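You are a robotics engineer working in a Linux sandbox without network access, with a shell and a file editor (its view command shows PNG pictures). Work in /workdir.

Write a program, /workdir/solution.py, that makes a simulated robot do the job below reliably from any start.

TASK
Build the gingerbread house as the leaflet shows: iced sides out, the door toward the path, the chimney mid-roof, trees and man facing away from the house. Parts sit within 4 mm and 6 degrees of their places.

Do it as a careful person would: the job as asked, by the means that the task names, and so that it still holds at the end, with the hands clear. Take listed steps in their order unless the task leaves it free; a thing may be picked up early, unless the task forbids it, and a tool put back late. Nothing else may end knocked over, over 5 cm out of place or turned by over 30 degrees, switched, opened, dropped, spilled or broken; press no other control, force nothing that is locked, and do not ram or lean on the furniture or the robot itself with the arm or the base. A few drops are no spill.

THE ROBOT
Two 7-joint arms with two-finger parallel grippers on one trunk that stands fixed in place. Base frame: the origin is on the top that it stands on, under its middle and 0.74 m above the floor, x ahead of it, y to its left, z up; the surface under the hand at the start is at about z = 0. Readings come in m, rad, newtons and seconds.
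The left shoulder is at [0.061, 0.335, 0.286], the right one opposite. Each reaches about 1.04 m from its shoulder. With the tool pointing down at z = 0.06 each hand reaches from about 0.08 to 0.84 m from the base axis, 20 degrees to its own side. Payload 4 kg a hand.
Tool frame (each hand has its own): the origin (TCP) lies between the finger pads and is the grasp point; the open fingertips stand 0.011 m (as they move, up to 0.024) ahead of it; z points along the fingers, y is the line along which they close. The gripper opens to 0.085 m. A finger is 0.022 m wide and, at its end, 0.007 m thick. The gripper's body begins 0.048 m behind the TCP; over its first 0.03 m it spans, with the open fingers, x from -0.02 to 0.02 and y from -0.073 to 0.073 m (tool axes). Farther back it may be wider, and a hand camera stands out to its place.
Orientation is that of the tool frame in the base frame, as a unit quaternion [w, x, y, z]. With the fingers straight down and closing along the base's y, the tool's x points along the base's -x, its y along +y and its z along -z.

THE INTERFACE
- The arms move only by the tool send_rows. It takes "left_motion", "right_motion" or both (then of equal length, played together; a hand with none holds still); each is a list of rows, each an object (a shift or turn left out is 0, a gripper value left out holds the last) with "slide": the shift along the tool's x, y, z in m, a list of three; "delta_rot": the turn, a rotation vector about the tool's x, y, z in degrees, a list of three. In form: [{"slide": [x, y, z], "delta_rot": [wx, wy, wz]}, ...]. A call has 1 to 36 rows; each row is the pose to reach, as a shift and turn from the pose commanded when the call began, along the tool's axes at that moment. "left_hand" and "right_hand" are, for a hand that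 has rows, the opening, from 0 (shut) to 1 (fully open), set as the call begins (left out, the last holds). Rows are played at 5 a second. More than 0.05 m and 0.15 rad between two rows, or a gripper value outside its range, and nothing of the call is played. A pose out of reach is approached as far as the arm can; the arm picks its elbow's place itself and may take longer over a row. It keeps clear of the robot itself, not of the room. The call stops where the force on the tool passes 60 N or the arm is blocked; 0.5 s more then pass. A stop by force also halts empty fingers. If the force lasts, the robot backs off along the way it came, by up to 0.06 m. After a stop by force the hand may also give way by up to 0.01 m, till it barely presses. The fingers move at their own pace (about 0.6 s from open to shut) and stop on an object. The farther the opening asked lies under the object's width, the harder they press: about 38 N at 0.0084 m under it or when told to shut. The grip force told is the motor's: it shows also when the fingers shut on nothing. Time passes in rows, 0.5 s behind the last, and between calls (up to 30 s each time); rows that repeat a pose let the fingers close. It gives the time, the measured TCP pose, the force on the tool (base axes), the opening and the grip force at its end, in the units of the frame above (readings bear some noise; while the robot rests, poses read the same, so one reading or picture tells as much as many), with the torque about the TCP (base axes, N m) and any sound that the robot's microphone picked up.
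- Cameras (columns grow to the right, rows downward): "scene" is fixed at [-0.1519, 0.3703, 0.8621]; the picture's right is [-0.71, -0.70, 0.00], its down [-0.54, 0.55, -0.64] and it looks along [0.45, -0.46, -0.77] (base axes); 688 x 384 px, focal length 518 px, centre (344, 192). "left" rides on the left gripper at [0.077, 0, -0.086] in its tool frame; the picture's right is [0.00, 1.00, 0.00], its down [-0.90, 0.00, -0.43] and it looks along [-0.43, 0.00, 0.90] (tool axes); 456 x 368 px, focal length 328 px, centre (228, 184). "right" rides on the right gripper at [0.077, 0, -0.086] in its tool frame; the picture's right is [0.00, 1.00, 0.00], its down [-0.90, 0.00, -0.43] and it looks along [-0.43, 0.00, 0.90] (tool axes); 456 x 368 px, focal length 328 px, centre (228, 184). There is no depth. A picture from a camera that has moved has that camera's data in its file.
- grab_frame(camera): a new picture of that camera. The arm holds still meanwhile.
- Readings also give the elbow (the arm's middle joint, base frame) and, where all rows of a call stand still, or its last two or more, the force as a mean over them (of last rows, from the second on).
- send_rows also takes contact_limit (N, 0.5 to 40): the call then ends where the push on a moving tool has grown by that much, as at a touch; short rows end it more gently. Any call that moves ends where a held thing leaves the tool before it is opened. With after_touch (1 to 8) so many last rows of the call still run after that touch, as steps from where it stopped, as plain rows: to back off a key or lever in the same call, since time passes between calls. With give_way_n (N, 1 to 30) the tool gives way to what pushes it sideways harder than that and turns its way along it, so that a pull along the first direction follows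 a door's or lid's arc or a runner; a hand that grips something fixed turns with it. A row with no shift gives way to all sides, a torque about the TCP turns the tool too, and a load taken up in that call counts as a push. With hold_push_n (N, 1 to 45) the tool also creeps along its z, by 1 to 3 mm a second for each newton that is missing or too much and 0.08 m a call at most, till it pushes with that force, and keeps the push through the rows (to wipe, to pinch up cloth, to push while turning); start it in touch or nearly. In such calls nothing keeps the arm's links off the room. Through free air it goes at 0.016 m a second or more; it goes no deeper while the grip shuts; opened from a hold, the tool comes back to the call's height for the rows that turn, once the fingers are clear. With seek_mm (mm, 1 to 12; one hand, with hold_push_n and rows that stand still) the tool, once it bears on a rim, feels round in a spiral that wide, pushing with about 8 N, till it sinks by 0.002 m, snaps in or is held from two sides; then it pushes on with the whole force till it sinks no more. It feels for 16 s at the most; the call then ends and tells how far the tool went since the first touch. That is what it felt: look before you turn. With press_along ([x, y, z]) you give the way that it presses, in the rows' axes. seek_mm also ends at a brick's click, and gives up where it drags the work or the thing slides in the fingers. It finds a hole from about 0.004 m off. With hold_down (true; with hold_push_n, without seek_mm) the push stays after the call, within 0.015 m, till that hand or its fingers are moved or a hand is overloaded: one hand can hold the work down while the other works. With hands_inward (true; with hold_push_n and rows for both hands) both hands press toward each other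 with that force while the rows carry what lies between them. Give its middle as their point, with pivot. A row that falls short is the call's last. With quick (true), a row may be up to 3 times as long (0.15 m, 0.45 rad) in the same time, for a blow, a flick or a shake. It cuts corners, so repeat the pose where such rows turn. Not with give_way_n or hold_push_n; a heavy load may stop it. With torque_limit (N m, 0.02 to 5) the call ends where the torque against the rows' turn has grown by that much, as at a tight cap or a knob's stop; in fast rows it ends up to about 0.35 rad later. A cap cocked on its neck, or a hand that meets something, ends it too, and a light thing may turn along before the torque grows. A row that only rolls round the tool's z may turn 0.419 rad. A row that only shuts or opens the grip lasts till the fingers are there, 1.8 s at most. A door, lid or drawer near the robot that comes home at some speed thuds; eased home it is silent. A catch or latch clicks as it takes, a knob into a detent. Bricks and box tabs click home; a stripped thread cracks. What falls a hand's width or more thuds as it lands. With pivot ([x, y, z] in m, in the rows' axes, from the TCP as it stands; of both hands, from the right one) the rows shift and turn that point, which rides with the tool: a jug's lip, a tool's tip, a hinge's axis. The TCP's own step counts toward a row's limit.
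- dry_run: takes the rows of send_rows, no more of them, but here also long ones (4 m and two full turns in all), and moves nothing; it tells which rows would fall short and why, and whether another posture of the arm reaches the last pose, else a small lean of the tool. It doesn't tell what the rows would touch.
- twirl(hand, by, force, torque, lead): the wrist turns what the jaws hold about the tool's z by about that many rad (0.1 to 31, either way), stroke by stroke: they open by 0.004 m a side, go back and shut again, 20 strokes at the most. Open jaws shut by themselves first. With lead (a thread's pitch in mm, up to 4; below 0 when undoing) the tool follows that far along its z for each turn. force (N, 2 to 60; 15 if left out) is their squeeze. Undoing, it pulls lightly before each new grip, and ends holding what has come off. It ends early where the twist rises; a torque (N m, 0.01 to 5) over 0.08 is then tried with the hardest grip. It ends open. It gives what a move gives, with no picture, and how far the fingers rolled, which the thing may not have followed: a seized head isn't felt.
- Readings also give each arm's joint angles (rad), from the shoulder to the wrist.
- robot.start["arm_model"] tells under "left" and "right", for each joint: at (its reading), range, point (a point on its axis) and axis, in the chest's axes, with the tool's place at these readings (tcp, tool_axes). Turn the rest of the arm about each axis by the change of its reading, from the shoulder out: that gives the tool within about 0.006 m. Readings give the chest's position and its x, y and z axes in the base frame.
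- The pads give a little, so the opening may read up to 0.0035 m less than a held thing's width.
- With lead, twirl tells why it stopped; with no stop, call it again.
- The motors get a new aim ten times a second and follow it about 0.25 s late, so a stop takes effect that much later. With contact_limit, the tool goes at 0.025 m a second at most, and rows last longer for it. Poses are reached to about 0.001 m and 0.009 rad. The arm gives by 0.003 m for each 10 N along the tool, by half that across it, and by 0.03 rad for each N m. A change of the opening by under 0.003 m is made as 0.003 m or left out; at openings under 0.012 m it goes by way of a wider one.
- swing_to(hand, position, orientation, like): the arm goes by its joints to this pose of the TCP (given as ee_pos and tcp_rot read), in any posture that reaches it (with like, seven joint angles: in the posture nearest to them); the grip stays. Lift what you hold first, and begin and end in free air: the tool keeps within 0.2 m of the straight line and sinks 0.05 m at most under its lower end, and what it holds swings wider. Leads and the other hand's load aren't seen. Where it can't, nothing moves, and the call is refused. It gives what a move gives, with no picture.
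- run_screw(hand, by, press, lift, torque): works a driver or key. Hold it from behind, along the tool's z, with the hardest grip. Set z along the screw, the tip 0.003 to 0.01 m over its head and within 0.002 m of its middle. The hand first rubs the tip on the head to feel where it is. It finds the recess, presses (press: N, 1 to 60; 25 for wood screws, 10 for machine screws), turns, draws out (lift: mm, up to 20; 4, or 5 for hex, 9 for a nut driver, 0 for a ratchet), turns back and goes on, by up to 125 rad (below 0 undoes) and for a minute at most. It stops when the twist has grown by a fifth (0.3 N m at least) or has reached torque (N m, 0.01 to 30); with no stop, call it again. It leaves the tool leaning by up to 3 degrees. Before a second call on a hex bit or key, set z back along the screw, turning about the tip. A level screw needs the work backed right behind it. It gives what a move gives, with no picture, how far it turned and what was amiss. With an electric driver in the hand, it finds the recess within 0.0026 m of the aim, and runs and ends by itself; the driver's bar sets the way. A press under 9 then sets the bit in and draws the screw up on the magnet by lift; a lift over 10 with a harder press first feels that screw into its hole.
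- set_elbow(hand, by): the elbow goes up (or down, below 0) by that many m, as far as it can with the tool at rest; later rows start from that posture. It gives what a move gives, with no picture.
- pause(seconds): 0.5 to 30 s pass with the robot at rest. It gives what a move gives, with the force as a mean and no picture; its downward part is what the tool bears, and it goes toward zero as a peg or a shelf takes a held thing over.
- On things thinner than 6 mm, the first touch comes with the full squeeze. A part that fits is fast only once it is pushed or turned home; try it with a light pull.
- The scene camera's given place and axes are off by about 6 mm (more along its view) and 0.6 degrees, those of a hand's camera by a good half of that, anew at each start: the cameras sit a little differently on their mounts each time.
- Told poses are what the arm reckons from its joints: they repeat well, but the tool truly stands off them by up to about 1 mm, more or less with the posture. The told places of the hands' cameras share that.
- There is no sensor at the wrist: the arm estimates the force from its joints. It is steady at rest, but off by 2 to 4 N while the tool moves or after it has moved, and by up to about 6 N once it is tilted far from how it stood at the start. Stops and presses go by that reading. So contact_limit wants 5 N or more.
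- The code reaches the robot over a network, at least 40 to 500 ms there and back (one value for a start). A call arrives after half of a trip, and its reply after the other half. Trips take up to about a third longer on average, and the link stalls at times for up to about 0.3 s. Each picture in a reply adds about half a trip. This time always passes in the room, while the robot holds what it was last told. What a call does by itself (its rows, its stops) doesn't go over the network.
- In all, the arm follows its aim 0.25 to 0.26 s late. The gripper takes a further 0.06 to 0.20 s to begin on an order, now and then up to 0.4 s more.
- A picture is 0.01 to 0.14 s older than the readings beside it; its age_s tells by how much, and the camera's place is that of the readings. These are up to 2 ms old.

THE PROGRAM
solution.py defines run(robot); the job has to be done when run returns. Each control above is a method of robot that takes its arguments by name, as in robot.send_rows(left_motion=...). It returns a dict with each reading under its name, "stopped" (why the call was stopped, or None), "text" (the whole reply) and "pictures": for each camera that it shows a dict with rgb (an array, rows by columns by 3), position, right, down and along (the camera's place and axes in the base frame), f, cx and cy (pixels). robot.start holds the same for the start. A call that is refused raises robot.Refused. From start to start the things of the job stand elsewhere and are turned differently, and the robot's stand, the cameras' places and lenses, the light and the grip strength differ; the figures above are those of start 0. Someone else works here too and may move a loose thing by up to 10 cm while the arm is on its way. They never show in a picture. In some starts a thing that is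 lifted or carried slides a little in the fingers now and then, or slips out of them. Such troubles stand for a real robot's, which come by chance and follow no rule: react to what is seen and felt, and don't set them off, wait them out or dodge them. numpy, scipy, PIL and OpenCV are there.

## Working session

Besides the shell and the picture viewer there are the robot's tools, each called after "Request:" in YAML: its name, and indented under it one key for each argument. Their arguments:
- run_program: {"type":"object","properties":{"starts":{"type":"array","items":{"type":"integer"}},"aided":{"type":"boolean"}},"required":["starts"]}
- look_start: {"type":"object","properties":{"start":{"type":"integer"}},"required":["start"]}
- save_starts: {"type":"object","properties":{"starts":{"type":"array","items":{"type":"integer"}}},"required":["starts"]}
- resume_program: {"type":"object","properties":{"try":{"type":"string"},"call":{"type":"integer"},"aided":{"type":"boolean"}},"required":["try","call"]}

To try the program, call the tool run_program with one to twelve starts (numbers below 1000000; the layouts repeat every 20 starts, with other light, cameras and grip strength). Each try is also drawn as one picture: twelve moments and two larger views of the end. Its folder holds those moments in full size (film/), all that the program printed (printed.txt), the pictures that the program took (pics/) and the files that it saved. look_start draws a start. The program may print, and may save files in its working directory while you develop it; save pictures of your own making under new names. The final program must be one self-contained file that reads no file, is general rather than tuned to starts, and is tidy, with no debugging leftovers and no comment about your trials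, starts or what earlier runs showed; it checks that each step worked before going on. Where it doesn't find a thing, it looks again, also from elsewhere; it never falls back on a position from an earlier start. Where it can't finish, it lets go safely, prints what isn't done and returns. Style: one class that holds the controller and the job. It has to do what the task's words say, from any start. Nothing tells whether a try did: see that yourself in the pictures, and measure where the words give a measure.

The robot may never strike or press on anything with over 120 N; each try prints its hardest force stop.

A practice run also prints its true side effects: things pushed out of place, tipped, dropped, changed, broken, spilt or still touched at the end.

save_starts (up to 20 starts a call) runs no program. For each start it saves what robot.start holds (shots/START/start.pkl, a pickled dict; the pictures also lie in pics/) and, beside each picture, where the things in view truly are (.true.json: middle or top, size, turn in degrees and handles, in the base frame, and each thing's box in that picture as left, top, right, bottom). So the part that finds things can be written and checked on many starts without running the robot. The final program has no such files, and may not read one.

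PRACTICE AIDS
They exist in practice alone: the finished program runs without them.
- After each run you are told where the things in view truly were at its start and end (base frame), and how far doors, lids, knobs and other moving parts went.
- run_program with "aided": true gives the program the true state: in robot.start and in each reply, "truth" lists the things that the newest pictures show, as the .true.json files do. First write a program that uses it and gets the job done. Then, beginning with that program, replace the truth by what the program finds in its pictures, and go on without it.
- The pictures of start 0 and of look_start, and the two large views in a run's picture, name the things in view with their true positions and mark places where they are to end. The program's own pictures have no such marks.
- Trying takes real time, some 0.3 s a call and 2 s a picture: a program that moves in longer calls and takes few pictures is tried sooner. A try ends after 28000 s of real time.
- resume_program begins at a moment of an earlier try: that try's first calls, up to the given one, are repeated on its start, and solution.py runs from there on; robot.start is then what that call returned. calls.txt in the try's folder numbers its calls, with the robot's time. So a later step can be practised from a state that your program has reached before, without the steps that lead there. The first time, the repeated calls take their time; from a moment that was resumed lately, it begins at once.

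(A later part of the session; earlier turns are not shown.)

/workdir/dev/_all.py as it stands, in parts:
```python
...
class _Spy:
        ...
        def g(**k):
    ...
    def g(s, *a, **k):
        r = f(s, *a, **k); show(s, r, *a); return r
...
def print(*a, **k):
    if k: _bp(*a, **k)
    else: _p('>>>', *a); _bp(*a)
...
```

```bash
cd /workdir; cat > dev/meas.py <<'E'
import sys,numpy as np
# cake(x y yaw) then: wall wall door window roof roof chimney tree man tree, each x y z yaw
G={'w':[(38,30,54,90),(-38,30,54,-90)],'d':[(0,-10,72,0)],'g':[(0,70,72,180)],'r':[(35.4,30,107,90),(-35.4,30,107,-90)],'c':[(0,30,138,0),(0,30,138,180)],'t':[(72,-52,55,0),(-72,-52,55,0)],'m':[(30,-82,52,0)]}
for line in sys.stdin:
    n,*v=line.split(); v=np.array(v,float); cx,cy,a=v[:3]; c,s=np.cos(np.radians(a)),np.sin(np.radians(a)); worst=[0,0]
    for k,(x,y,z,w) in zip('wwdgrrctmt',v[3:].reshape(-1,4)):
        p=np.array([c*(x-cx)+s*(y-cy),-s*(x-cx)+c*(y-cy),z])
        e=min((np.linalg.norm(p-g[:3])+abs((w-a-g[3]+180)%360-180),np.linalg.norm(p-g[:3]),abs((w-a-g[3]+180)%360-180)) for g in map(np.array,G[k]))
        worst=np.maximum(worst,e[1:])
    print(n,'worst %.1f mm %.0f deg'%tuple(worst))
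E
python dev/meas.py <<'E'
230 320 3 -90 350 41 54 -180 350 -35 54 0 310 2 72 -90 390 3 72 90 349 38 107 -180 349 -33 107 0 349 2 138 90 268 76 55 -90 238 -28 52 -90 268 -68 55 -90
231 271 37 -89 302 0 54 1 301 76 54 -179 261 38 72 -89 341 39 72 91 300 74 107 -179 302 3 107 1 302 38 138 91 218 109 55 -89 190 6 52 -89 220 -36 55 -89
232 320 -45 -89 349 -6 54 -179 351 -82 54 1 310 -45 72 -89 390 -43 72 91 349 -8 107 -179 350 -80 107 1 349 -44 138 91 269 -118 55 -89 239 -76 52 -89 267 26 55 -89
233 321 18 -88 350 56 54 -178 352 -20 54 2 311 17 72 -88 391 20 72 92 350 54 107 -178 353 -17 107 2 351 19 138 -88 266 88 55 -88 240 -14 52 -88 272 -55 55 -88
234 316 20 -93 348 57 54 177 344 -19 54 -3 306 21 72 -93 386 17 72 87 348 55 107 177 344 -16 107 -3 346 19 138 -93 267 95 55 -93 232 -6 52 -94 261 -48 55 -93
235 320 44 -91 350 6 54 0 351 82 54 180 311 45 72 -90 391 44 72 90 351 80 107 180 351 9 107 0 351 45 138 -90 269 117 55 -91 238 15 52 -91 267 -26 55 -91
236 307 32 -93 335 -7 54 -3 340 69 54 177 297 34 72 -93 377 29 72 86 340 67 107 177 335 -4 107 -3 337 31 138 87 259 108 55 -93 224 7 52 -94 251 -36 55 -93
237 332 -25 -90 362 14 54 -179 362 -62 54 0 321 -24 72 -90 402 -24 72 90 363 11 107 -180 363 -60 107 0 363 -24 138 -90 280 -97 55 -89 250 -55 52 -89 279 48 55 -90
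238 283 37 -94 311 -2 54 -4 316 74 54 176 273 39 72 -94 353 33 72 86 312 1 107 -4 317 71 107 176 314 36 138 -94 236 112 55 -93 199 12 52 -93 227 -32 55 -94
239 325 5 -89 355 45 54 -179 357 -31 54 1 316 6 72 -89 396 8 72 91 356 43 107 -179 356 -29 107 1 356 7 138 -89 272 76 55 -89 243 -27 52 -89 275 -67 55 -89
E
grep -n -i "stop\|short\|touch" runs/043_start231/calls.txt | cut -c1-200 | sed -n 1,30p; sed -n 1,3p runs/043_start231/calls.txt | cut -c1-200
```

```text
230 worst 1.4 mm 0 deg
231 worst 1.2 mm 0 deg
232 worst 1.1 mm 0 deg
233 worst 1.1 mm 0 deg
234 worst 1.4 mm 1 deg
235 worst 1.9 mm 1 deg
236 worst 1.7 mm 1 deg
237 worst 1.4 mm 1 deg
238 worst 2.1 mm 1 deg
239 worst 2.6 mm 0 deg
1 4.9 s send_rows
2 6.0 s send_rows
3 8.3 s swing_to
```

View /workdir/runs/043_start231/film.png

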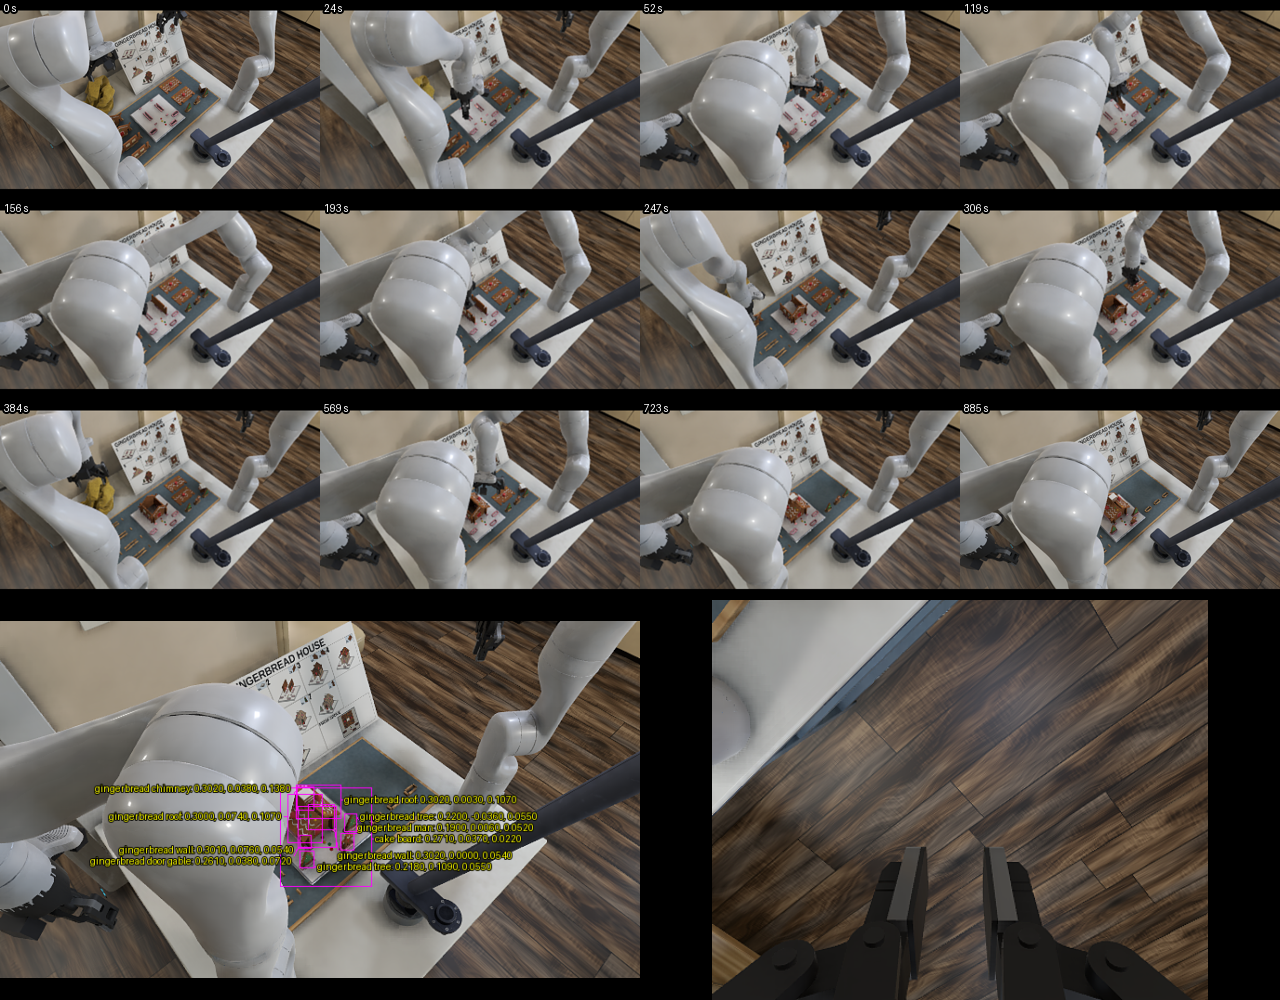

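```bash
cd /workdir; for r in $(grep -l "no hold" runs/03[2-9]*/log.txt runs/04*/log.txt | cut -d/ -f2); do echo == $r; W=150 ./lg $r 'no hold' 6 | grep -v "refit\|joints\|^--"; done | head -70
```

```text
== 032_start221
[308.4 c134] parked left -0.48 -0.07 0.19 1.96 0.02 1.26 1.54
[318.9 c140] close roof [356. -165.8 15.1 -67.7 71.8 -71.7] 
[341.3 c151] >>> Looking again: the right hand got no hold on the roof.
== 032_start226
[426.9 c205] parked left -0.62 -0.07 0.06 1.95 0.00 1.26 1.56
[437.2 c211] close chimney [439.2 -299.4 12.1 0. -0. 62.7] 
[457.8 c222] >>> Looking again: the right hand got no hold on the chimney.
== 034_start224
[1235.6 c321] parked left -0.68 -0.07 0.00 1.95 -0.00 1.26 1.56
[1244.1 c326] close chimney [151.2 32.6 -20.8 -15.5 19. -87.9] ERR [476.1 83.9 726.8] yaw -89.6/39.0 tilt 90
[1262.9 c337] >>> Looking again: the right hand got no hold on the chimney.
[1366.8 c381] PLAN chimney [152.3 31.8 -21.8 -16.6 16.2 -87.9] left grasp [0. -15.9 48.7 -110.4 -110.4 -29.6] w 29.4 cost 2.02 
[1366.8 c381] parked right -0.56 -0.08 0.12 1.96 0.01 1.25 1.55
[1381.2 c386] close chimney [152.4 31.9 -21.8 -16.7 16.2 -88.1] ERR [476.9 84. 725.9] yaw -89.1/39.0 tilt 90
[1400.4 c397] >>> Looking again: the left hand got no hold on the chimney.
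== 036_start120
[421.6 c206] parked left -0.61 -0.07 0.07 1.95 0.00 1.26 1.55
[428.4 c211] close roof [372.7 -172. 15.2 -68.8 70. -70.] ERR [-0.3 0.4 -1.] yaw -91.0/-91.0 tilt 0
[447.5 c222] >>> Looking again: the right hand got no hold on the roof.
== 036_start124
[521.2 c238] parked left -0.65 -0.07 0.04 1.95 0.00 1.26 1.56
[528.6 c243] close chimney [282.6 -315.7 15.3 69.1 -69.4 69.1] ERR [0.6 0.1 0.3] yaw 5.8/90.0 tilt 90
[549.5 c254] >>> Looking again: the right hand got no hold on the chimney.
== 041_start145
[385.7 c186] parked left -0.56 -0.07 0.11 1.96 0.01 1.26 1.54
[392.7 c191] close roof [391.2 -186.9 14.9 -68.7 70.3 -70.2] ERR [1.2 -0.7 -1.4] yaw -91.3/-91.0 tilt 0
[412.4 c202] >>> Looking again: the right hand got no hold on the roof.
```

```bash
cd /workdir; awk '{print $1,$2,$4}' runs/043_start231/calls.txt | awk '$3=="send_rows"{n++; next} {if(n>=9) print "after",n,"rows calls:",$0; n=0}'; ls runs/043_start231/pics/*.png | sed 's/.*\///' | awk -F_ '$1>130 && $1<260' | tr '\n' ' '
```

```text
after 14 rows calls: 158 328.6 set_elbow
after 13 rows calls: 236 527.3 grab_frame
131_right.png 133_right.png 141_left.png 145_left.png 148_left.png 151_left.png 154_left.png 158_left.png 162_left.png 164_left.png 172_right.png 190_right.png 192_right.png 197_right.png 199_right.png 201_right.png 203_right.png 209_left.png 211_left.png 214_left.png 216_left.png 218_left.png 221_left.png 229_right.png 234_right.png 239_right.png 241_right.png 244_right.png 247_right.png 249_right.png 259_left.png 
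```

```bash
cd /workdir; sed -n '136,146p;156,160p;218,238p' runs/043_start231/calls.txt | tr '\n' ';'; python - <<'E'
import cv2,numpy as np
n='172_right 199_right 221_left 249_right 259_left'.split()
import glob
fs=sorted(glob.glob('/workdir/runs/043_start231/pics/*.png'),key=lambda f:int(f.split('/')[-1].split('_')[0]))
pick=[f for f in fs if int(f.split('/')[-1].split('_')[0]) in (172,199,221,229,234,247,249,259)]
ims=[cv2.putText(cv2.resize(cv2.imread(f),None,fx=.7,fy=.7),f.split('/')[-1],(3,14),0,.5,(0,255,255),1) for f in pick]
cv2.imwrite('/workdir/view/a.png',np.vstack([np.hstack(ims[:4]),np.hstack(ims[4:8])]))
E
```

```text
136 280.5 s grab_frame;137 287.6 s send_rows;138 287.9 s dry_run;139 289.4 s send_rows;140 291.1 s send_rows;141 296.0 s send_rows;142 297.3 s send_rows;143 297.5 s grab_frame;144 301.6 s send_rows;145 303.1 s send_rows;146 304.6 s send_rows;156 324.3 s send_rows;157 326.8 s send_rows;158 328.6 s set_elbow;159 328.8 s grab_frame;160 332.6 s send_rows;218 489.8 s send_rows;219 491.7 s send_rows;220 496.6 s send_rows;221 498.5 s send_rows;222 498.7 s grab_frame;223 502.6 s send_rows;224 504.3 s send_rows;225 506.4 s send_rows;226 508.1 s send_rows;227 509.8 s send_rows;228 511.3 s send_rows;229 512.8 s send_rows;230 514.5 s send_rows;231 516.0 s send_rows;232 517.3 s send_rows;233 519.5 s send_rows;234 524.4 s send_rows;235 527.1 s send_rows;236 527.3 s grab_frame;237 531.3 s send_rows;238 531.5 s grab_frame;
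```

View /workdir/view/a.png

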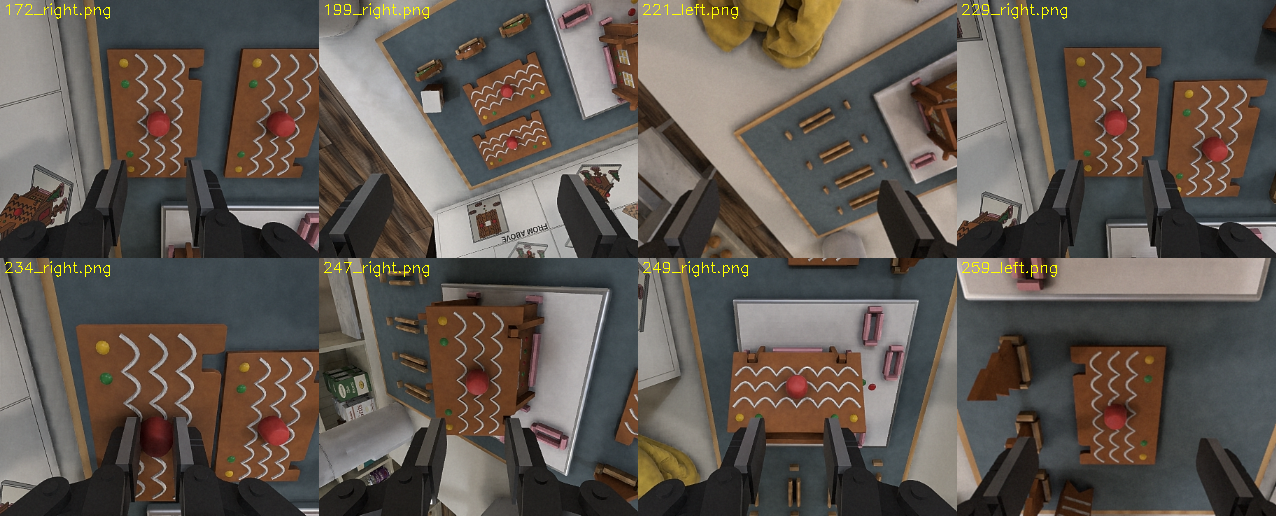

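```bash
cd /workdir; python - <<'E'
import cv2,numpy as np,glob
fs=sorted(glob.glob('/workdir/runs/043_start231/pics/*.png'),key=lambda f:int(f.split('/')[-1].split('_')[0]))
i=[k for k,f in enumerate(fs) if f.endswith('259_left.png')][0]
pick=[fs[k] for k in (i,i+1,i+3,i+4,i+5,i+6,i+13,i+14)]
ims=[cv2.putText(cv2.resize(cv2.imread(f),None,fx=.7,fy=.7),f.split('/')[-1],(3,14),0,.5,(0,255,255),1) for f in pick]
cv2.imwrite('/workdir/view/a.png',np.vstack([np.hstack(ims[:4]),np.hstack(ims[4:8])]))
E
cmp solution.py dev/solution_v043.py && echo same
```

```text
same
```

View /workdir/view/a.png

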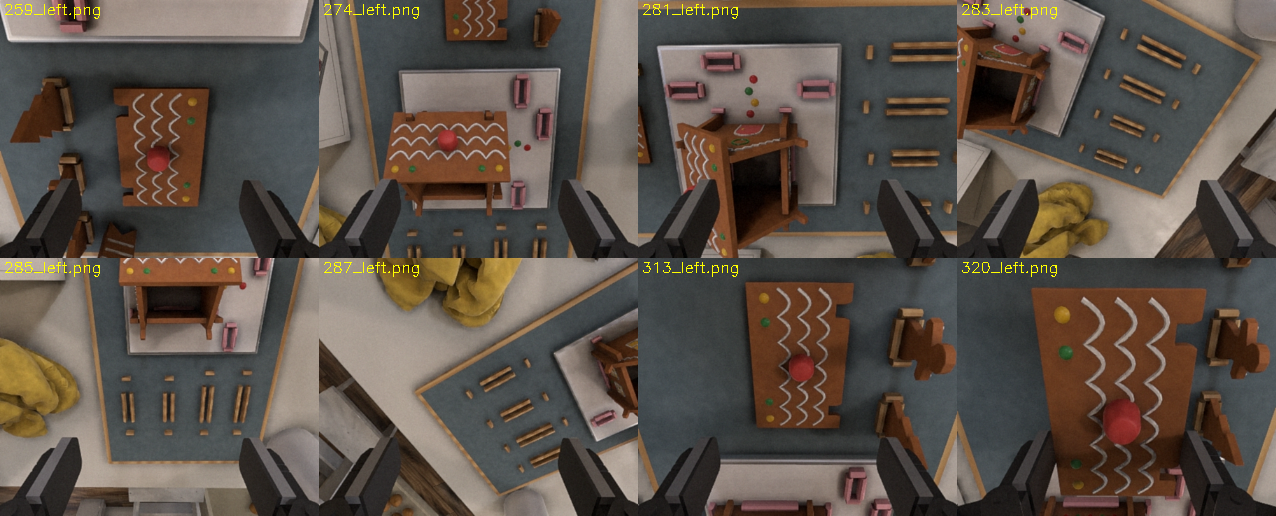

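Request:
run_program:
  starts: [240,241,242,243,244,245,246,247,248,249]

```text
start 240: the program ran to its end; ended at 723 s after 350 calls; force stops 0; side effects: none; picture: runs/044_start240/film.png
truly, at the start (base frame, m): cake board middle [0.309, 0.02, 0.022], turned -91.0 degrees; gingerbread wall middle [0.224, 0.212, 0.044], turned -91.0 degrees; gingerbread wall middle [0.284, 0.21, 0.044], turned -91.0 degrees; gingerbread door gable middle [0.349, 0.214, 0.062], turned -91.0 degrees; gingerbread window gable middle [0.419, 0.212, 0.062], turned -91.0 degrees; gingerbread roof middle [0.309, -0.17, 0.023], turned -91.0 degrees; gingerbread roof middle [0.409, -0.173, 0.023], turned -91.0 degrees; gingerbread tree middle [0.231, -0.124, 0.045], turned -91.0 degrees; gingerbread man middle [0.23, -0.191, 0.042], turned -91.0 degrees; gingerbread tree middle [0.228, -0.258, 0.045], turned -91.0 degrees; leaflet middle [0.598, -0.169, 0.133], turned -88.0 degrees; yellow t-shirt middle [0.624, 0.186, 0.035], its own corners (two of the hem, then the upper outer ends) [[0.648, 0.126, 0.001], [0.601, 0.177, 0.001], [0.635, 0.292, 0.001], [0.663, 0.21, 0.001]], the middle of its top edge [0.645, 0.202, 0.077], 17% lying open; parts board middle [0.314, 0.02, 0.011], turned -91.0 degrees
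truly, at the end (base frame, m): cake board middle [0.309, 0.02, 0.022], turned -91.0 degrees; gingerbread wall middle [0.339, -0.018, 0.054], turned -1.0 degrees; gingerbread wall middle [0.34, 0.058, 0.054], turned 179.0 degrees; gingerbread door gable middle [0.3, 0.02, 0.072], turned -91.0 degrees; gingerbread window gable middle [0.38, 0.019, 0.072], turned 89.0 degrees; gingerbread roof middle [0.34, 0.055, 0.107], turned 179.0 degrees; gingerbread roof middle [0.341, -0.016, 0.107], turned -1.0 degrees; gingerbread chimney middle [0.338, 0.02, 0.138], turned 89.0 degrees; gingerbread tree middle [0.259, 0.093, 0.055], turned -91.0 degrees; gingerbread man middle [0.226, -0.008, 0.052], turned -91.0 degrees; gingerbread tree middle [0.256, -0.05, 0.055], turned -91.0 degrees
Looking again: the tree slipped out of the right hand.
The gingerbread house is built.

start 241: the program ran to its end; ended at 613 s after 307 calls; force stops 0; side effects: none; picture: runs/044_start241/film.png
truly, at the start (base frame, m): cake board middle [0.299, 0.028, 0.022], turned -93.0 degrees; gingerbread wall middle [0.22, 0.223, 0.044], turned -93.0 degrees; gingerbread wall middle [0.28, 0.219, 0.044], turned -93.0 degrees; gingerbread door gable middle [0.345, 0.22, 0.062], turned -93.0 degrees; gingerbread window gable middle [0.415, 0.216, 0.062], turned -93.0 degrees; gingerbread roof middle [0.282, -0.151, 0.023], turned 107.0 degrees; gingerbread roof middle [0.392, -0.168, 0.023], turned -93.0 degrees; gingerbread chimney middle [0.398, -0.294, 0.033], turned 57.0 degrees; gingerbread tree middle [0.216, -0.112, 0.045], turned -93.0 degrees; gingerbread man middle [0.212, -0.179, 0.042], turned -93.0 degrees; gingerbread tree middle [0.208, -0.247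, 0.045], turned -93.0 degrees; leaflet middle [0.602, -0.139, 0.133], turned -92.0 degrees; yellow t-shirt middle [0.624, 0.186, 0.035], its own corners (two of the hem, then the upper outer ends) [[0.648, 0.126, 0.001], [0.601, 0.177, 0.001], [0.635, 0.292, 0.001], [0.663, 0.21, 0.001]], the middle of its top edge [0.645, 0.202, 0.077], 17% lying open; parts board middle [0.304, 0.028, 0.011], turned -93.0 degrees
truly, at the end (base frame, m): cake board middle [0.299, 0.028, 0.022], turned -93.0 degrees; gingerbread wall middle [0.332, 0.064, 0.054], turned 176.0 degrees; gingerbread wall middle [0.327, -0.012, 0.054], turned -4.0 degrees; gingerbread door gable middle [0.29, 0.029, 0.072], turned -93.0 degrees; gingerbread window gable middle [0.369, 0.023, 0.072], turned 86.0 degrees; gingerbread roof middle [0.331, 0.062, 0.107], turned 176.0 degrees; gingerbread roof middle [0.327, -0.009, 0.107], turned -4.0 degrees; gingerbread chimney middle [0.33, 0.026, 0.138], turned 86.0 degrees; gingerbread tree middle [0.252, 0.102, 0.055], turned -93.0 degrees; gingerbread man middle [0.215, 0.003, 0.052], turned -94.0 degrees; gingerbread tree middle [0.243, -0.04, 0.055], turned -94.0 degrees
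The gingerbread house is built.

start 242: the program ran to its end; ended at 647 s after 300 calls; force stops 0; side effects: none; picture: runs/044_start242/film.png
truly, at the start (base frame, m): cake board middle [0.335, 0.015, 0.022], turned 178.0 degrees; gingerbread wall middle [0.233, 0.214, 0.044], turned -91.0 degrees; gingerbread wall middle [0.293, 0.213, 0.044], turned -91.0 degrees; gingerbread door gable middle [0.358, 0.218, 0.062], turned -91.0 degrees; gingerbread window gable middle [0.428, 0.217, 0.062], turned -91.0 degrees; gingerbread roof middle [0.323, -0.167, 0.023], turned -91.0 degrees; gingerbread roof middle [0.423, -0.168, 0.023], turned -91.0 degrees; gingerbread chimney middle [0.286, -0.302, 0.033], turned 169.0 degrees; gingerbread tree middle [0.245, -0.121, 0.045], turned -91.0 degrees; gingerbread man middle [0.244, -0.188, 0.042], turned -91.0 degrees; gingerbread tree middle [0.243, -0.256, 0.045], turned -91.0 degrees; leaflet middle [0.6, -0.175, 0.133], turned -90.0 degrees; yellow t-shirt middle [0.624, 0.186, 0.035], its own corners (two of the hem, then the upper outer ends) [[0.648, 0.126, 0.001], [0.601, 0.177, 0.001], [0.635, 0.292, 0.001], [0.663, 0.21, 0.001]], the middle of its top edge [0.645, 0.202, 0.077], 17% lying open; parts board middle [0.326, 0.023, 0.011], turned -91.0 degrees
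truly, at the end (base frame, m): cake board middle [0.335, 0.015, 0.022], turned 178.0 degrees; gingerbread wall middle [0.372, -0.017, 0.054], turned 88.0 degrees; gingerbread door gable middle [0.336, 0.025, 0.072], turned 178.0 degrees; gingerbread window gable middle [0.332, -0.056, 0.072], turned -2.0 degrees; gingerbread roof middle [0.298, -0.013, 0.107], turned -92.0 degrees; gingerbread roof middle [0.37, -0.017, 0.107], turned 88.0 degrees; gingerbread chimney middle [0.334, -0.015, 0.138], turned 178.0 degrees; gingerbread tree middle [0.41, 0.064, 0.055], turned 178.0 degrees; gingerbread man middle [0.309, 0.098, 0.052], turned 177.0 degrees; gingerbread tree middle [0.266, 0.07, 0.055], turned 178.0 degrees
The gingerbread house is built.

start 243: the program ran to its end; ended at 614 s after 306 calls; force stops 0; side effects: none; picture: runs/044_start243/film.png
truly, at the start (base frame, m): cake board middle [0.326, 0.035, 0.022], turned -91.0 degrees; gingerbread wall middle [0.241, 0.227, 0.044], turned -91.0 degrees; gingerbread wall middle [0.301, 0.225, 0.044], turned -91.0 degrees; gingerbread door gable middle [0.366, 0.229, 0.062], turned -91.0 degrees; gingerbread window gable middle [0.436, 0.227, 0.062], turned -91.0 degrees; gingerbread roof middle [0.325, -0.155, 0.023], turned -91.0 degrees; gingerbread roof middle [0.425, -0.158, 0.023], turned -91.0 degrees; gingerbread chimney middle [0.308, -0.272, 0.033], turned -1.0 degrees; gingerbread tree middle [0.248, -0.108, 0.045], turned -91.0 degrees; gingerbread man middle [0.246, -0.175, 0.042], turned -91.0 degrees; gingerbread tree middle [0.244, -0.243, 0.045], turned -91.0 degrees; leaflet middle [0.6, -0.175, 0.133], turned -90.0 degrees; yellow t-shirt middle [0.624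, 0.186, 0.035], its own corners (two of the hem, then the upper outer ends) [[0.648, 0.126, 0.001], [0.601, 0.177, 0.001], [0.635, 0.292, 0.001], [0.663, 0.211, 0.001]], the middle of its top edge [0.645, 0.202, 0.077], 17% lying open; parts board middle [0.331, 0.035, 0.011], turned -91.0 degrees
truly, at the end (base frame, m): cake board middle [0.326, 0.035, 0.022], turned -91.0 degrees; gingerbread wall middle [0.357, 0.071, 0.054], turned 179.0 degrees; gingerbread wall middle [0.355, -0.004, 0.054], turned -1.0 degrees; gingerbread door gable middle [0.317, 0.035, 0.072], turned -91.0 degrees; gingerbread window gable middle [0.396, 0.033, 0.072], turned 88.0 degrees; gingerbread roof middle [0.358, 0.069, 0.107], turned 179.0 degrees; gingerbread roof middle [0.355, -0.002, 0.107], turned -1.0 degrees; gingerbread chimney middle [0.356, 0.034, 0.138], turned 89.0 degrees; gingerbread tree middle [0.276, 0.107, 0.055], turned -91.0 degrees; gingerbread man middle [0.244, 0.007, 0.052], turned -92.0 degrees; gingerbread tree middle [0.272, -0.035, 0.055], turned -92.0 degrees
The gingerbread house is built.

start 244: the program ran to its end; ended at 585 s after 311 calls; force stops 0; side effects: none; picture: runs/044_start244/film.png
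truly, at the start (base frame, m): cake board middle [0.322, 0.021, 0.022], turned -89.0 degrees; gingerbread wall middle [0.23, 0.21, 0.044], turned -89.0 degrees; gingerbread wall middle [0.29, 0.211, 0.044], turned -89.0 degrees; gingerbread door gable middle [0.355, 0.217, 0.062], turned -89.0 degrees; gingerbread window gable middle [0.425, 0.218, 0.062], turned -89.0 degrees; gingerbread roof middle [0.329, -0.169, 0.023], turned -89.0 degrees; gingerbread roof middle [0.429, -0.167, 0.023], turned -89.0 degrees; gingerbread chimney middle [0.282, -0.337, 0.015], turned 90.0 degrees; gingerbread tree middle [0.25, -0.125, 0.045], turned -89.0 degrees; gingerbread man middle [0.251, -0.192, 0.042], turned -89.0 degrees; gingerbread tree middle [0.252, -0.26, 0.045], turned -89.0 degrees; leaflet middle [0.6, -0.175, 0.133], turned -90.0 degrees; yellow t-shirt middle [0.624, 0.186, 0.035], its own corners (two of the hem, then the upper outer ends) [[0.648, 0.126, 0.001], [0.601, 0.177, 0.001], [0.635, 0.292, 0.001], [0.663, 0.211, 0.001]], the middle of its top edge [0.645, 0.202, 0.077], 17% lying open; parts board middle [0.327, 0.021, 0.011], turned -89.0 degrees
truly, at the end (base frame, m): cake board middle [0.323, 0.021, 0.022], turned -89.0 degrees; gingerbread wall middle [0.353, 0.06, 0.054], turned -178.0 degrees; gingerbread wall middle [0.354, -0.016, 0.054], turned 2.0 degrees; gingerbread door gable middle [0.313, 0.021, 0.072], turned -89.0 degrees; gingerbread window gable middle [0.393, 0.023, 0.072], turned 91.0 degrees; gingerbread roof middle [0.353, 0.057, 0.107], turned -179.0 degrees; gingerbread roof middle [0.355, -0.014, 0.107], turned 1.0 degrees; gingerbread chimney middle [0.354, 0.022, 0.138], turned 91.0 degrees; gingerbread tree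 middle [0.27, 0.093, 0.055], turned -89.0 degrees; gingerbread man middle [0.241, -0.01, 0.052], turned -89.0 degrees; gingerbread tree middle [0.271, -0.051, 0.055], turned -89.0 degrees
The gingerbread house is built.

start 245: the program ran to its end; ended at 668 s after 306 calls; force stops 0; side effects: none; picture: runs/044_start245/film.png
truly, at the start (base frame, m): cake board middle [0.326, 0.006, 0.022], turned -91.0 degrees; gingerbread wall middle [0.24, 0.197, 0.044], turned -91.0 degrees; gingerbread wall middle [0.3, 0.196, 0.044], turned -91.0 degrees; gingerbread door gable middle [0.365, 0.2, 0.062], turned -91.0 degrees; gingerbread window gable middle [0.435, 0.198, 0.062], turned -91.0 degrees; gingerbread roof middle [0.326, -0.185, 0.023], turned -91.0 degrees; gingerbread roof middle [0.426, -0.187, 0.023], turned -91.0 degrees; gingerbread chimney middle [0.284, -0.305, 0.033], turned 61.0 degrees; gingerbread tree middle [0.248, -0.138, 0.045], turned -91.0 degrees; gingerbread man middle [0.247, -0.205, 0.042], turned -91.0 degrees; gingerbread tree middle [0.246, -0.273, 0.045], turned -91.0 degrees; leaflet middle [0.6, -0.175, 0.133], turned -90.0 degrees; yellow t-shirt middle [0.624, 0.186, 0.035], its own corners (two of the hem, then the upper outer ends) [[0.648, 0.126, 0.001], [0.601, 0.177, 0.001], [0.635, 0.292, 0.001], [0.663, 0.21, 0.001]], the middle of its top edge [0.645, 0.202, 0.077], 17% lying open; parts board middle [0.331, 0.005, 0.011], turned -91.0 degrees
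truly, at the end (base frame, m): cake board middle [0.326, 0.005, 0.022], turned -91.0 degrees; gingerbread wall middle [0.357, 0.042, 0.054], turned 179.0 degrees; gingerbread wall middle [0.356, -0.034, 0.054], turned -1.0 degrees; gingerbread door gable middle [0.316, 0.005, 0.072], turned -91.0 degrees; gingerbread window gable middle [0.396, 0.003, 0.072], turned 89.0 degrees; gingerbread roof middle [0.358, 0.04, 0.107], turned 179.0 degrees; gingerbread roof middle [0.356, -0.032, 0.107], turned -1.0 degrees; gingerbread chimney middle [0.356, 0.004, 0.138], turned 89.0 degrees; gingerbread tree middle [0.276, 0.078, 0.055], turned -91.0 degrees; gingerbread man middle [0.244, -0.024, 0.052], turned -91.0 degrees; gingerbread tree middle [0.273, -0.066, 0.055], turned -92.0 degrees
The gingerbread house is built.

start 246: the program ran to its end; ended at 678 s after 310 calls; force stops 0; side effects: none; picture: runs/044_start246/film.png
truly, at the start (base frame, m): cake board middle [0.319, 0.002, 0.022], turned -90.0 degrees; gingerbread wall middle [0.23, 0.192, 0.044], turned -90.0 degrees; gingerbread wall middle [0.29, 0.192, 0.044], turned -90.0 degrees; gingerbread door gable middle [0.355, 0.197, 0.062], turned -90.0 degrees; gingerbread window gable middle [0.425, 0.196, 0.062], turned -90.0 degrees; gingerbread roof middle [0.322, -0.188, 0.023], turned -90.0 degrees; gingerbread roof middle [0.422, -0.189, 0.023], turned -90.0 degrees; gingerbread chimney middle [0.438, -0.299, 0.033], turned 62.0 degrees; gingerbread tree middle [0.243, -0.143, 0.045], turned -90.0 degrees; gingerbread man middle [0.243, -0.21, 0.042], turned -90.0 degrees; gingerbread tree middle [0.242, -0.278, 0.045], turned -90.0 degrees; leaflet middle [0.595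, -0.157, 0.133], turned -88.0 degrees; yellow t-shirt middle [0.624, 0.186, 0.035], its own corners (two of the hem, then the upper outer ends) [[0.648, 0.126, 0.001], [0.601, 0.177, 0.001], [0.635, 0.292, 0.001], [0.663, 0.21, 0.001]], the middle of its top edge [0.645, 0.202, 0.077], 17% lying open; parts board middle [0.324, 0.002, 0.011], turned -90.0 degrees
truly, at the end (base frame, m): cake board middle [0.319, 0.002, 0.022], turned -90.0 degrees; gingerbread wall middle [0.349, 0.039, 0.054], turned -180.0 degrees; gingerbread wall middle [0.349, -0.037, 0.054], turned 0.0 degrees; gingerbread door gable middle [0.309, 0.001, 0.072], turned -90.0 degrees; gingerbread window gable middle [0.389, 0.001, 0.072], turned 90.0 degrees; gingerbread roof middle [0.349, 0.037, 0.107], turned 180.0 degrees; gingerbread roof middle [0.348, -0.034, 0.107], turned 0.0 degrees; gingerbread chimney middle [0.35, 0.001, 0.138], turned 90.0 degrees; gingerbread tree middle [0.268, 0.075, 0.055], turned -90.0 degrees; gingerbread man middle [0.237, -0.028, 0.052], turned -91.0 degrees; gingerbread tree middle [0.267, -0.07, 0.055], turned -90.0 degrees
The gingerbread house is built.

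start 247: the program ran to its end; ended at 971 s after 501 calls; force stops 0; side effects: none; picture: runs/044_start247/film.png
truly, at the start (base frame, m): cake board middle [0.36, 0.042, 0.022], turned -6.0 degrees; gingerbread wall middle [0.228, 0.221, 0.044], turned -90.0 degrees; gingerbread wall middle [0.288, 0.221, 0.044], turned -90.0 degrees; gingerbread door gable middle [0.353, 0.227, 0.062], turned -90.0 degrees; gingerbread window gable middle [0.423, 0.227, 0.062], turned -90.0 degrees; gingerbread roof middle [0.325, -0.158, 0.023], turned -90.0 degrees; gingerbread roof middle [0.434, -0.184, 0.023], turned -92.0 degrees; gingerbread chimney middle [0.452, -0.291, 0.033], turned -177.0 degrees; gingerbread tree middle [0.245, -0.114, 0.045], turned -90.0 degrees; gingerbread man middle [0.246, -0.181, 0.042], turned -90.0 degrees; gingerbread tree middle [0.246, -0.249, 0.045], turned -90.0 degrees; leaflet middle [0.6, -0.175, 0.133], turned -90.0 degrees; yellow t-shirt middle [0.624, 0.186, 0.035], its own corners (two of the hem, then the upper outer ends) [[0.648, 0.126, 0.001], [0.601, 0.177, 0.001], [0.635, 0.292, 0.001], [0.663, 0.21, 0.001]], the middle of its top edge [0.645, 0.202, 0.077], 17% lying open; parts board middle [0.324, 0.032, 0.011], turned -90.0 degrees
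truly, at the end (base frame, m): cake board middle [0.361, 0.042, 0.022], turned -6.0 degrees; gingerbread wall middle [0.401, 0.068, 0.054], turned 84.0 degrees; gingerbread wall middle [0.326, 0.077, 0.054], turned -96.0 degrees; gingerbread door gable middle [0.359, 0.033, 0.072], turned -6.0 degrees; gingerbread window gable middle [0.368, 0.113, 0.072], turned 174.0 degrees; gingerbread roof middle [0.399, 0.07, 0.107], turned 84.0 degrees; gingerbread roof middle [0.328, 0.075, 0.107], turned -96.0 degrees; gingerbread chimney middle [0.363, 0.072, 0.138], turned 174.0 degrees
Looking again: the roof slipped out of the right hand.
Looking again: the right hand got no hold on the roof.
Looking again: the roof slipped out of the right hand.
Looking again: the man is not in its place.
Not in place: man.

start 248: the program ran to its end; ended at 679 s after 347 calls; force stops 0; side effects: none; picture: runs/044_start248/film.png
truly, at the start (base frame, m): cake board middle [0.319, 0.044, 0.022], turned -90.0 degrees; gingerbread wall middle [0.229, 0.234, 0.044], turned -90.0 degrees; gingerbread wall middle [0.289, 0.234, 0.044], turned -90.0 degrees; gingerbread door gable middle [0.354, 0.239, 0.062], turned -90.0 degrees; gingerbread window gable middle [0.424, 0.239, 0.062], turned -90.0 degrees; gingerbread roof middle [0.323, -0.146, 0.023], turned -90.0 degrees; gingerbread roof middle [0.423, -0.146, 0.023], turned -90.0 degrees; gingerbread chimney middle [0.455, -0.242, 0.033], turned 120.0 degrees; gingerbread tree middle [0.244, -0.101, 0.045], turned -90.0 degrees; gingerbread man middle [0.244, -0.168, 0.042], turned -90.0 degrees; gingerbread tree middle [0.244, -0.236, 0.045], turned -90.0 degrees; leaflet middle [0.586, -0.156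, 0.133], turned -90.0 degrees; yellow t-shirt middle [0.624, 0.186, 0.035], its own corners (two of the hem, then the upper outer ends) [[0.648, 0.126, 0.001], [0.601, 0.177, 0.001], [0.635, 0.292, 0.001], [0.663, 0.21, 0.001]], the middle of its top edge [0.645, 0.202, 0.077], 17% lying open; parts board middle [0.324, 0.044, 0.011], turned -90.0 degrees
truly, at the end (base frame, m): cake board middle [0.319, 0.044, 0.022], turned -90.0 degrees; gingerbread wall middle [0.35, 0.082, 0.054], turned -180.0 degrees; gingerbread wall middle [0.349, 0.006, 0.054], turned 0.0 degrees; gingerbread door gable middle [0.31, 0.044, 0.072], turned -90.0 degrees; gingerbread window gable middle [0.39, 0.044, 0.072], turned 90.0 degrees; gingerbread roof middle [0.349, 0.08, 0.107], turned -180.0 degrees; gingerbread roof middle [0.35, 0.008, 0.107], turned 0.0 degrees; gingerbread chimney middle [0.348, 0.044, 0.138], turned -90.0 degrees; gingerbread tree middle [0.267, 0.116, 0.055], turned -90.0 degrees; gingerbread man middle [0.237, 0.015, 0.052], turned -90.0 degrees; gingerbread tree middle [0.267, -0.028, 0.055], turned -90.0 degrees
Looking again: the tree is not where it was.
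The gingerbread house is built.

start 249: the program ran to its end; ended at 618 s after 307 calls; force stops 0; side effects: none; picture: runs/044_start249/film.png
truly, at the start (base frame, m): cake board middle [0.319, 0.013, 0.022], turned -89.0 degrees; gingerbread wall middle [0.227, 0.203, 0.044], turned -89.0 degrees; gingerbread wall middle [0.287, 0.203, 0.044], turned -89.0 degrees; gingerbread door gable middle [0.352, 0.209, 0.062], turned -89.0 degrees; gingerbread window gable middle [0.422, 0.209, 0.062], turned -89.0 degrees; gingerbread roof middle [0.325, -0.176, 0.023], turned -89.0 degrees; gingerbread roof middle [0.425, -0.176, 0.023], turned -89.0 degrees; gingerbread chimney middle [0.302, -0.269, 0.033], turned 57.0 degrees; gingerbread tree middle [0.245, -0.132, 0.045], turned -89.0 degrees; gingerbread man middle [0.246, -0.199, 0.042], turned -89.0 degrees; gingerbread tree middle [0.246, -0.267, 0.045], turned -89.0 degrees; leaflet middle [0.6, -0.175, 0.133], turned -90.0 degrees; yellow t-shirt middle [0.624, 0.186, 0.035], its own corners (two of the hem, then the upper outer ends) [[0.648, 0.126, 0.001], [0.601, 0.177, 0.001], [0.635, 0.292, 0.001], [0.663, 0.21, 0.001]], the middle of its top edge [0.645, 0.202, 0.077], 17% lying open; parts board middle [0.324, 0.014, 0.011], turned -89.0 degrees
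truly, at the end (base frame, m): cake board middle [0.318, 0.013, 0.022], turned -89.0 degrees; gingerbread wall middle [0.348, 0.051, 0.054], turned -179.0 degrees; gingerbread wall middle [0.349, -0.025, 0.054], turned 1.0 degrees; gingerbread door gable middle [0.308, 0.013, 0.072], turned -89.0 degrees; gingerbread window gable middle [0.388, 0.014, 0.072], turned 91.0 degrees; gingerbread roof middle [0.349, 0.049, 0.107], turned -179.0 degrees; gingerbread roof middle [0.35, -0.022, 0.107], turned 1.0 degrees; gingerbread chimney middle [0.35, 0.014, 0.138], turned 91.0 degrees; gingerbread tree middle [0.267, -0.061, 0.055], turned -89.0 degrees; gingerbread man middle [0.236, -0.018, 0.052], turned -89.0 degrees; gingerbread tree middle [0.265, 0.085, 0.055], turned -90.0 degrees
The gingerbread house is built.
```

View /workdir/runs/044_start247/film.png

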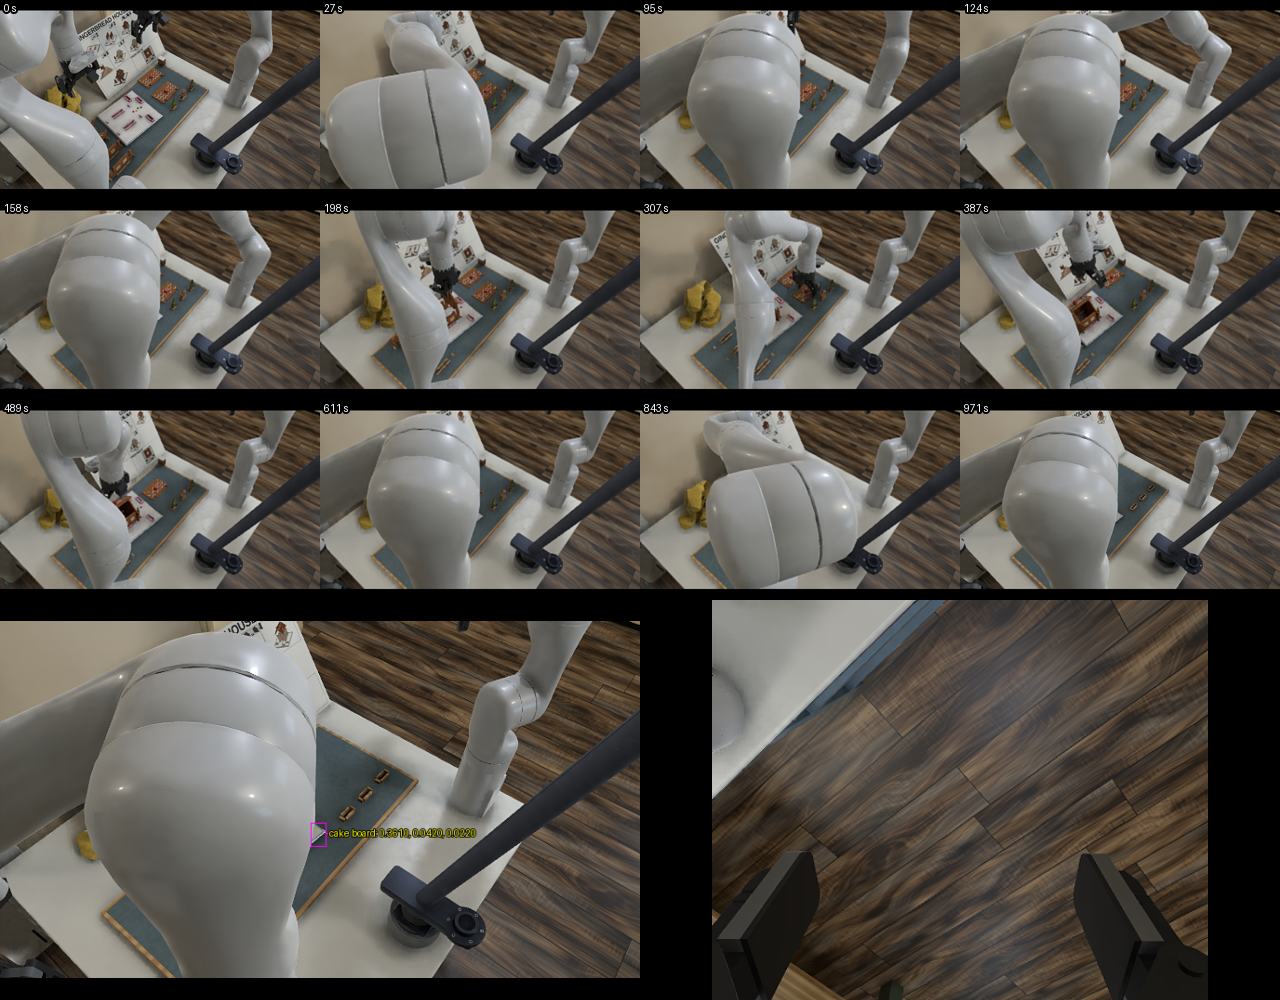

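```bash
cd /workdir; cat > dev/tail.py <<'E'
import cv2,numpy as np,glob,sys
fs=sorted(glob.glob(f'/workdir/runs/{sys.argv[1]}/pics/*.png'),key=lambda f:int(f.split('/')[-1].split('_')[0]))
a,b=int(sys.argv[2]),int(sys.argv[3]); sc=float(sys.argv[4]); n=int(sys.argv[5])
pick=fs[a:b or None]; print(len(fs),len(pick))
ims=[cv2.putText(cv2.resize(cv2.imread(f),None,fx=sc,fy=sc,interpolation=cv2.INTER_AREA),f'{fs.index(f)} '+f.split('/')[-1][:-4],(3,14),0,.5,(0,255,255),1) for f in pick]
while len(ims)%n: ims.append(ims[0]*0)
cv2.imwrite('/workdir/view/a.png',np.vstack([np.hstack(ims[i:i+n]) for i in range(0,len(ims),n)]))
E
python dev/tail.py 044_start247 -42 -18 0.5 6
```

```text
168 24
```

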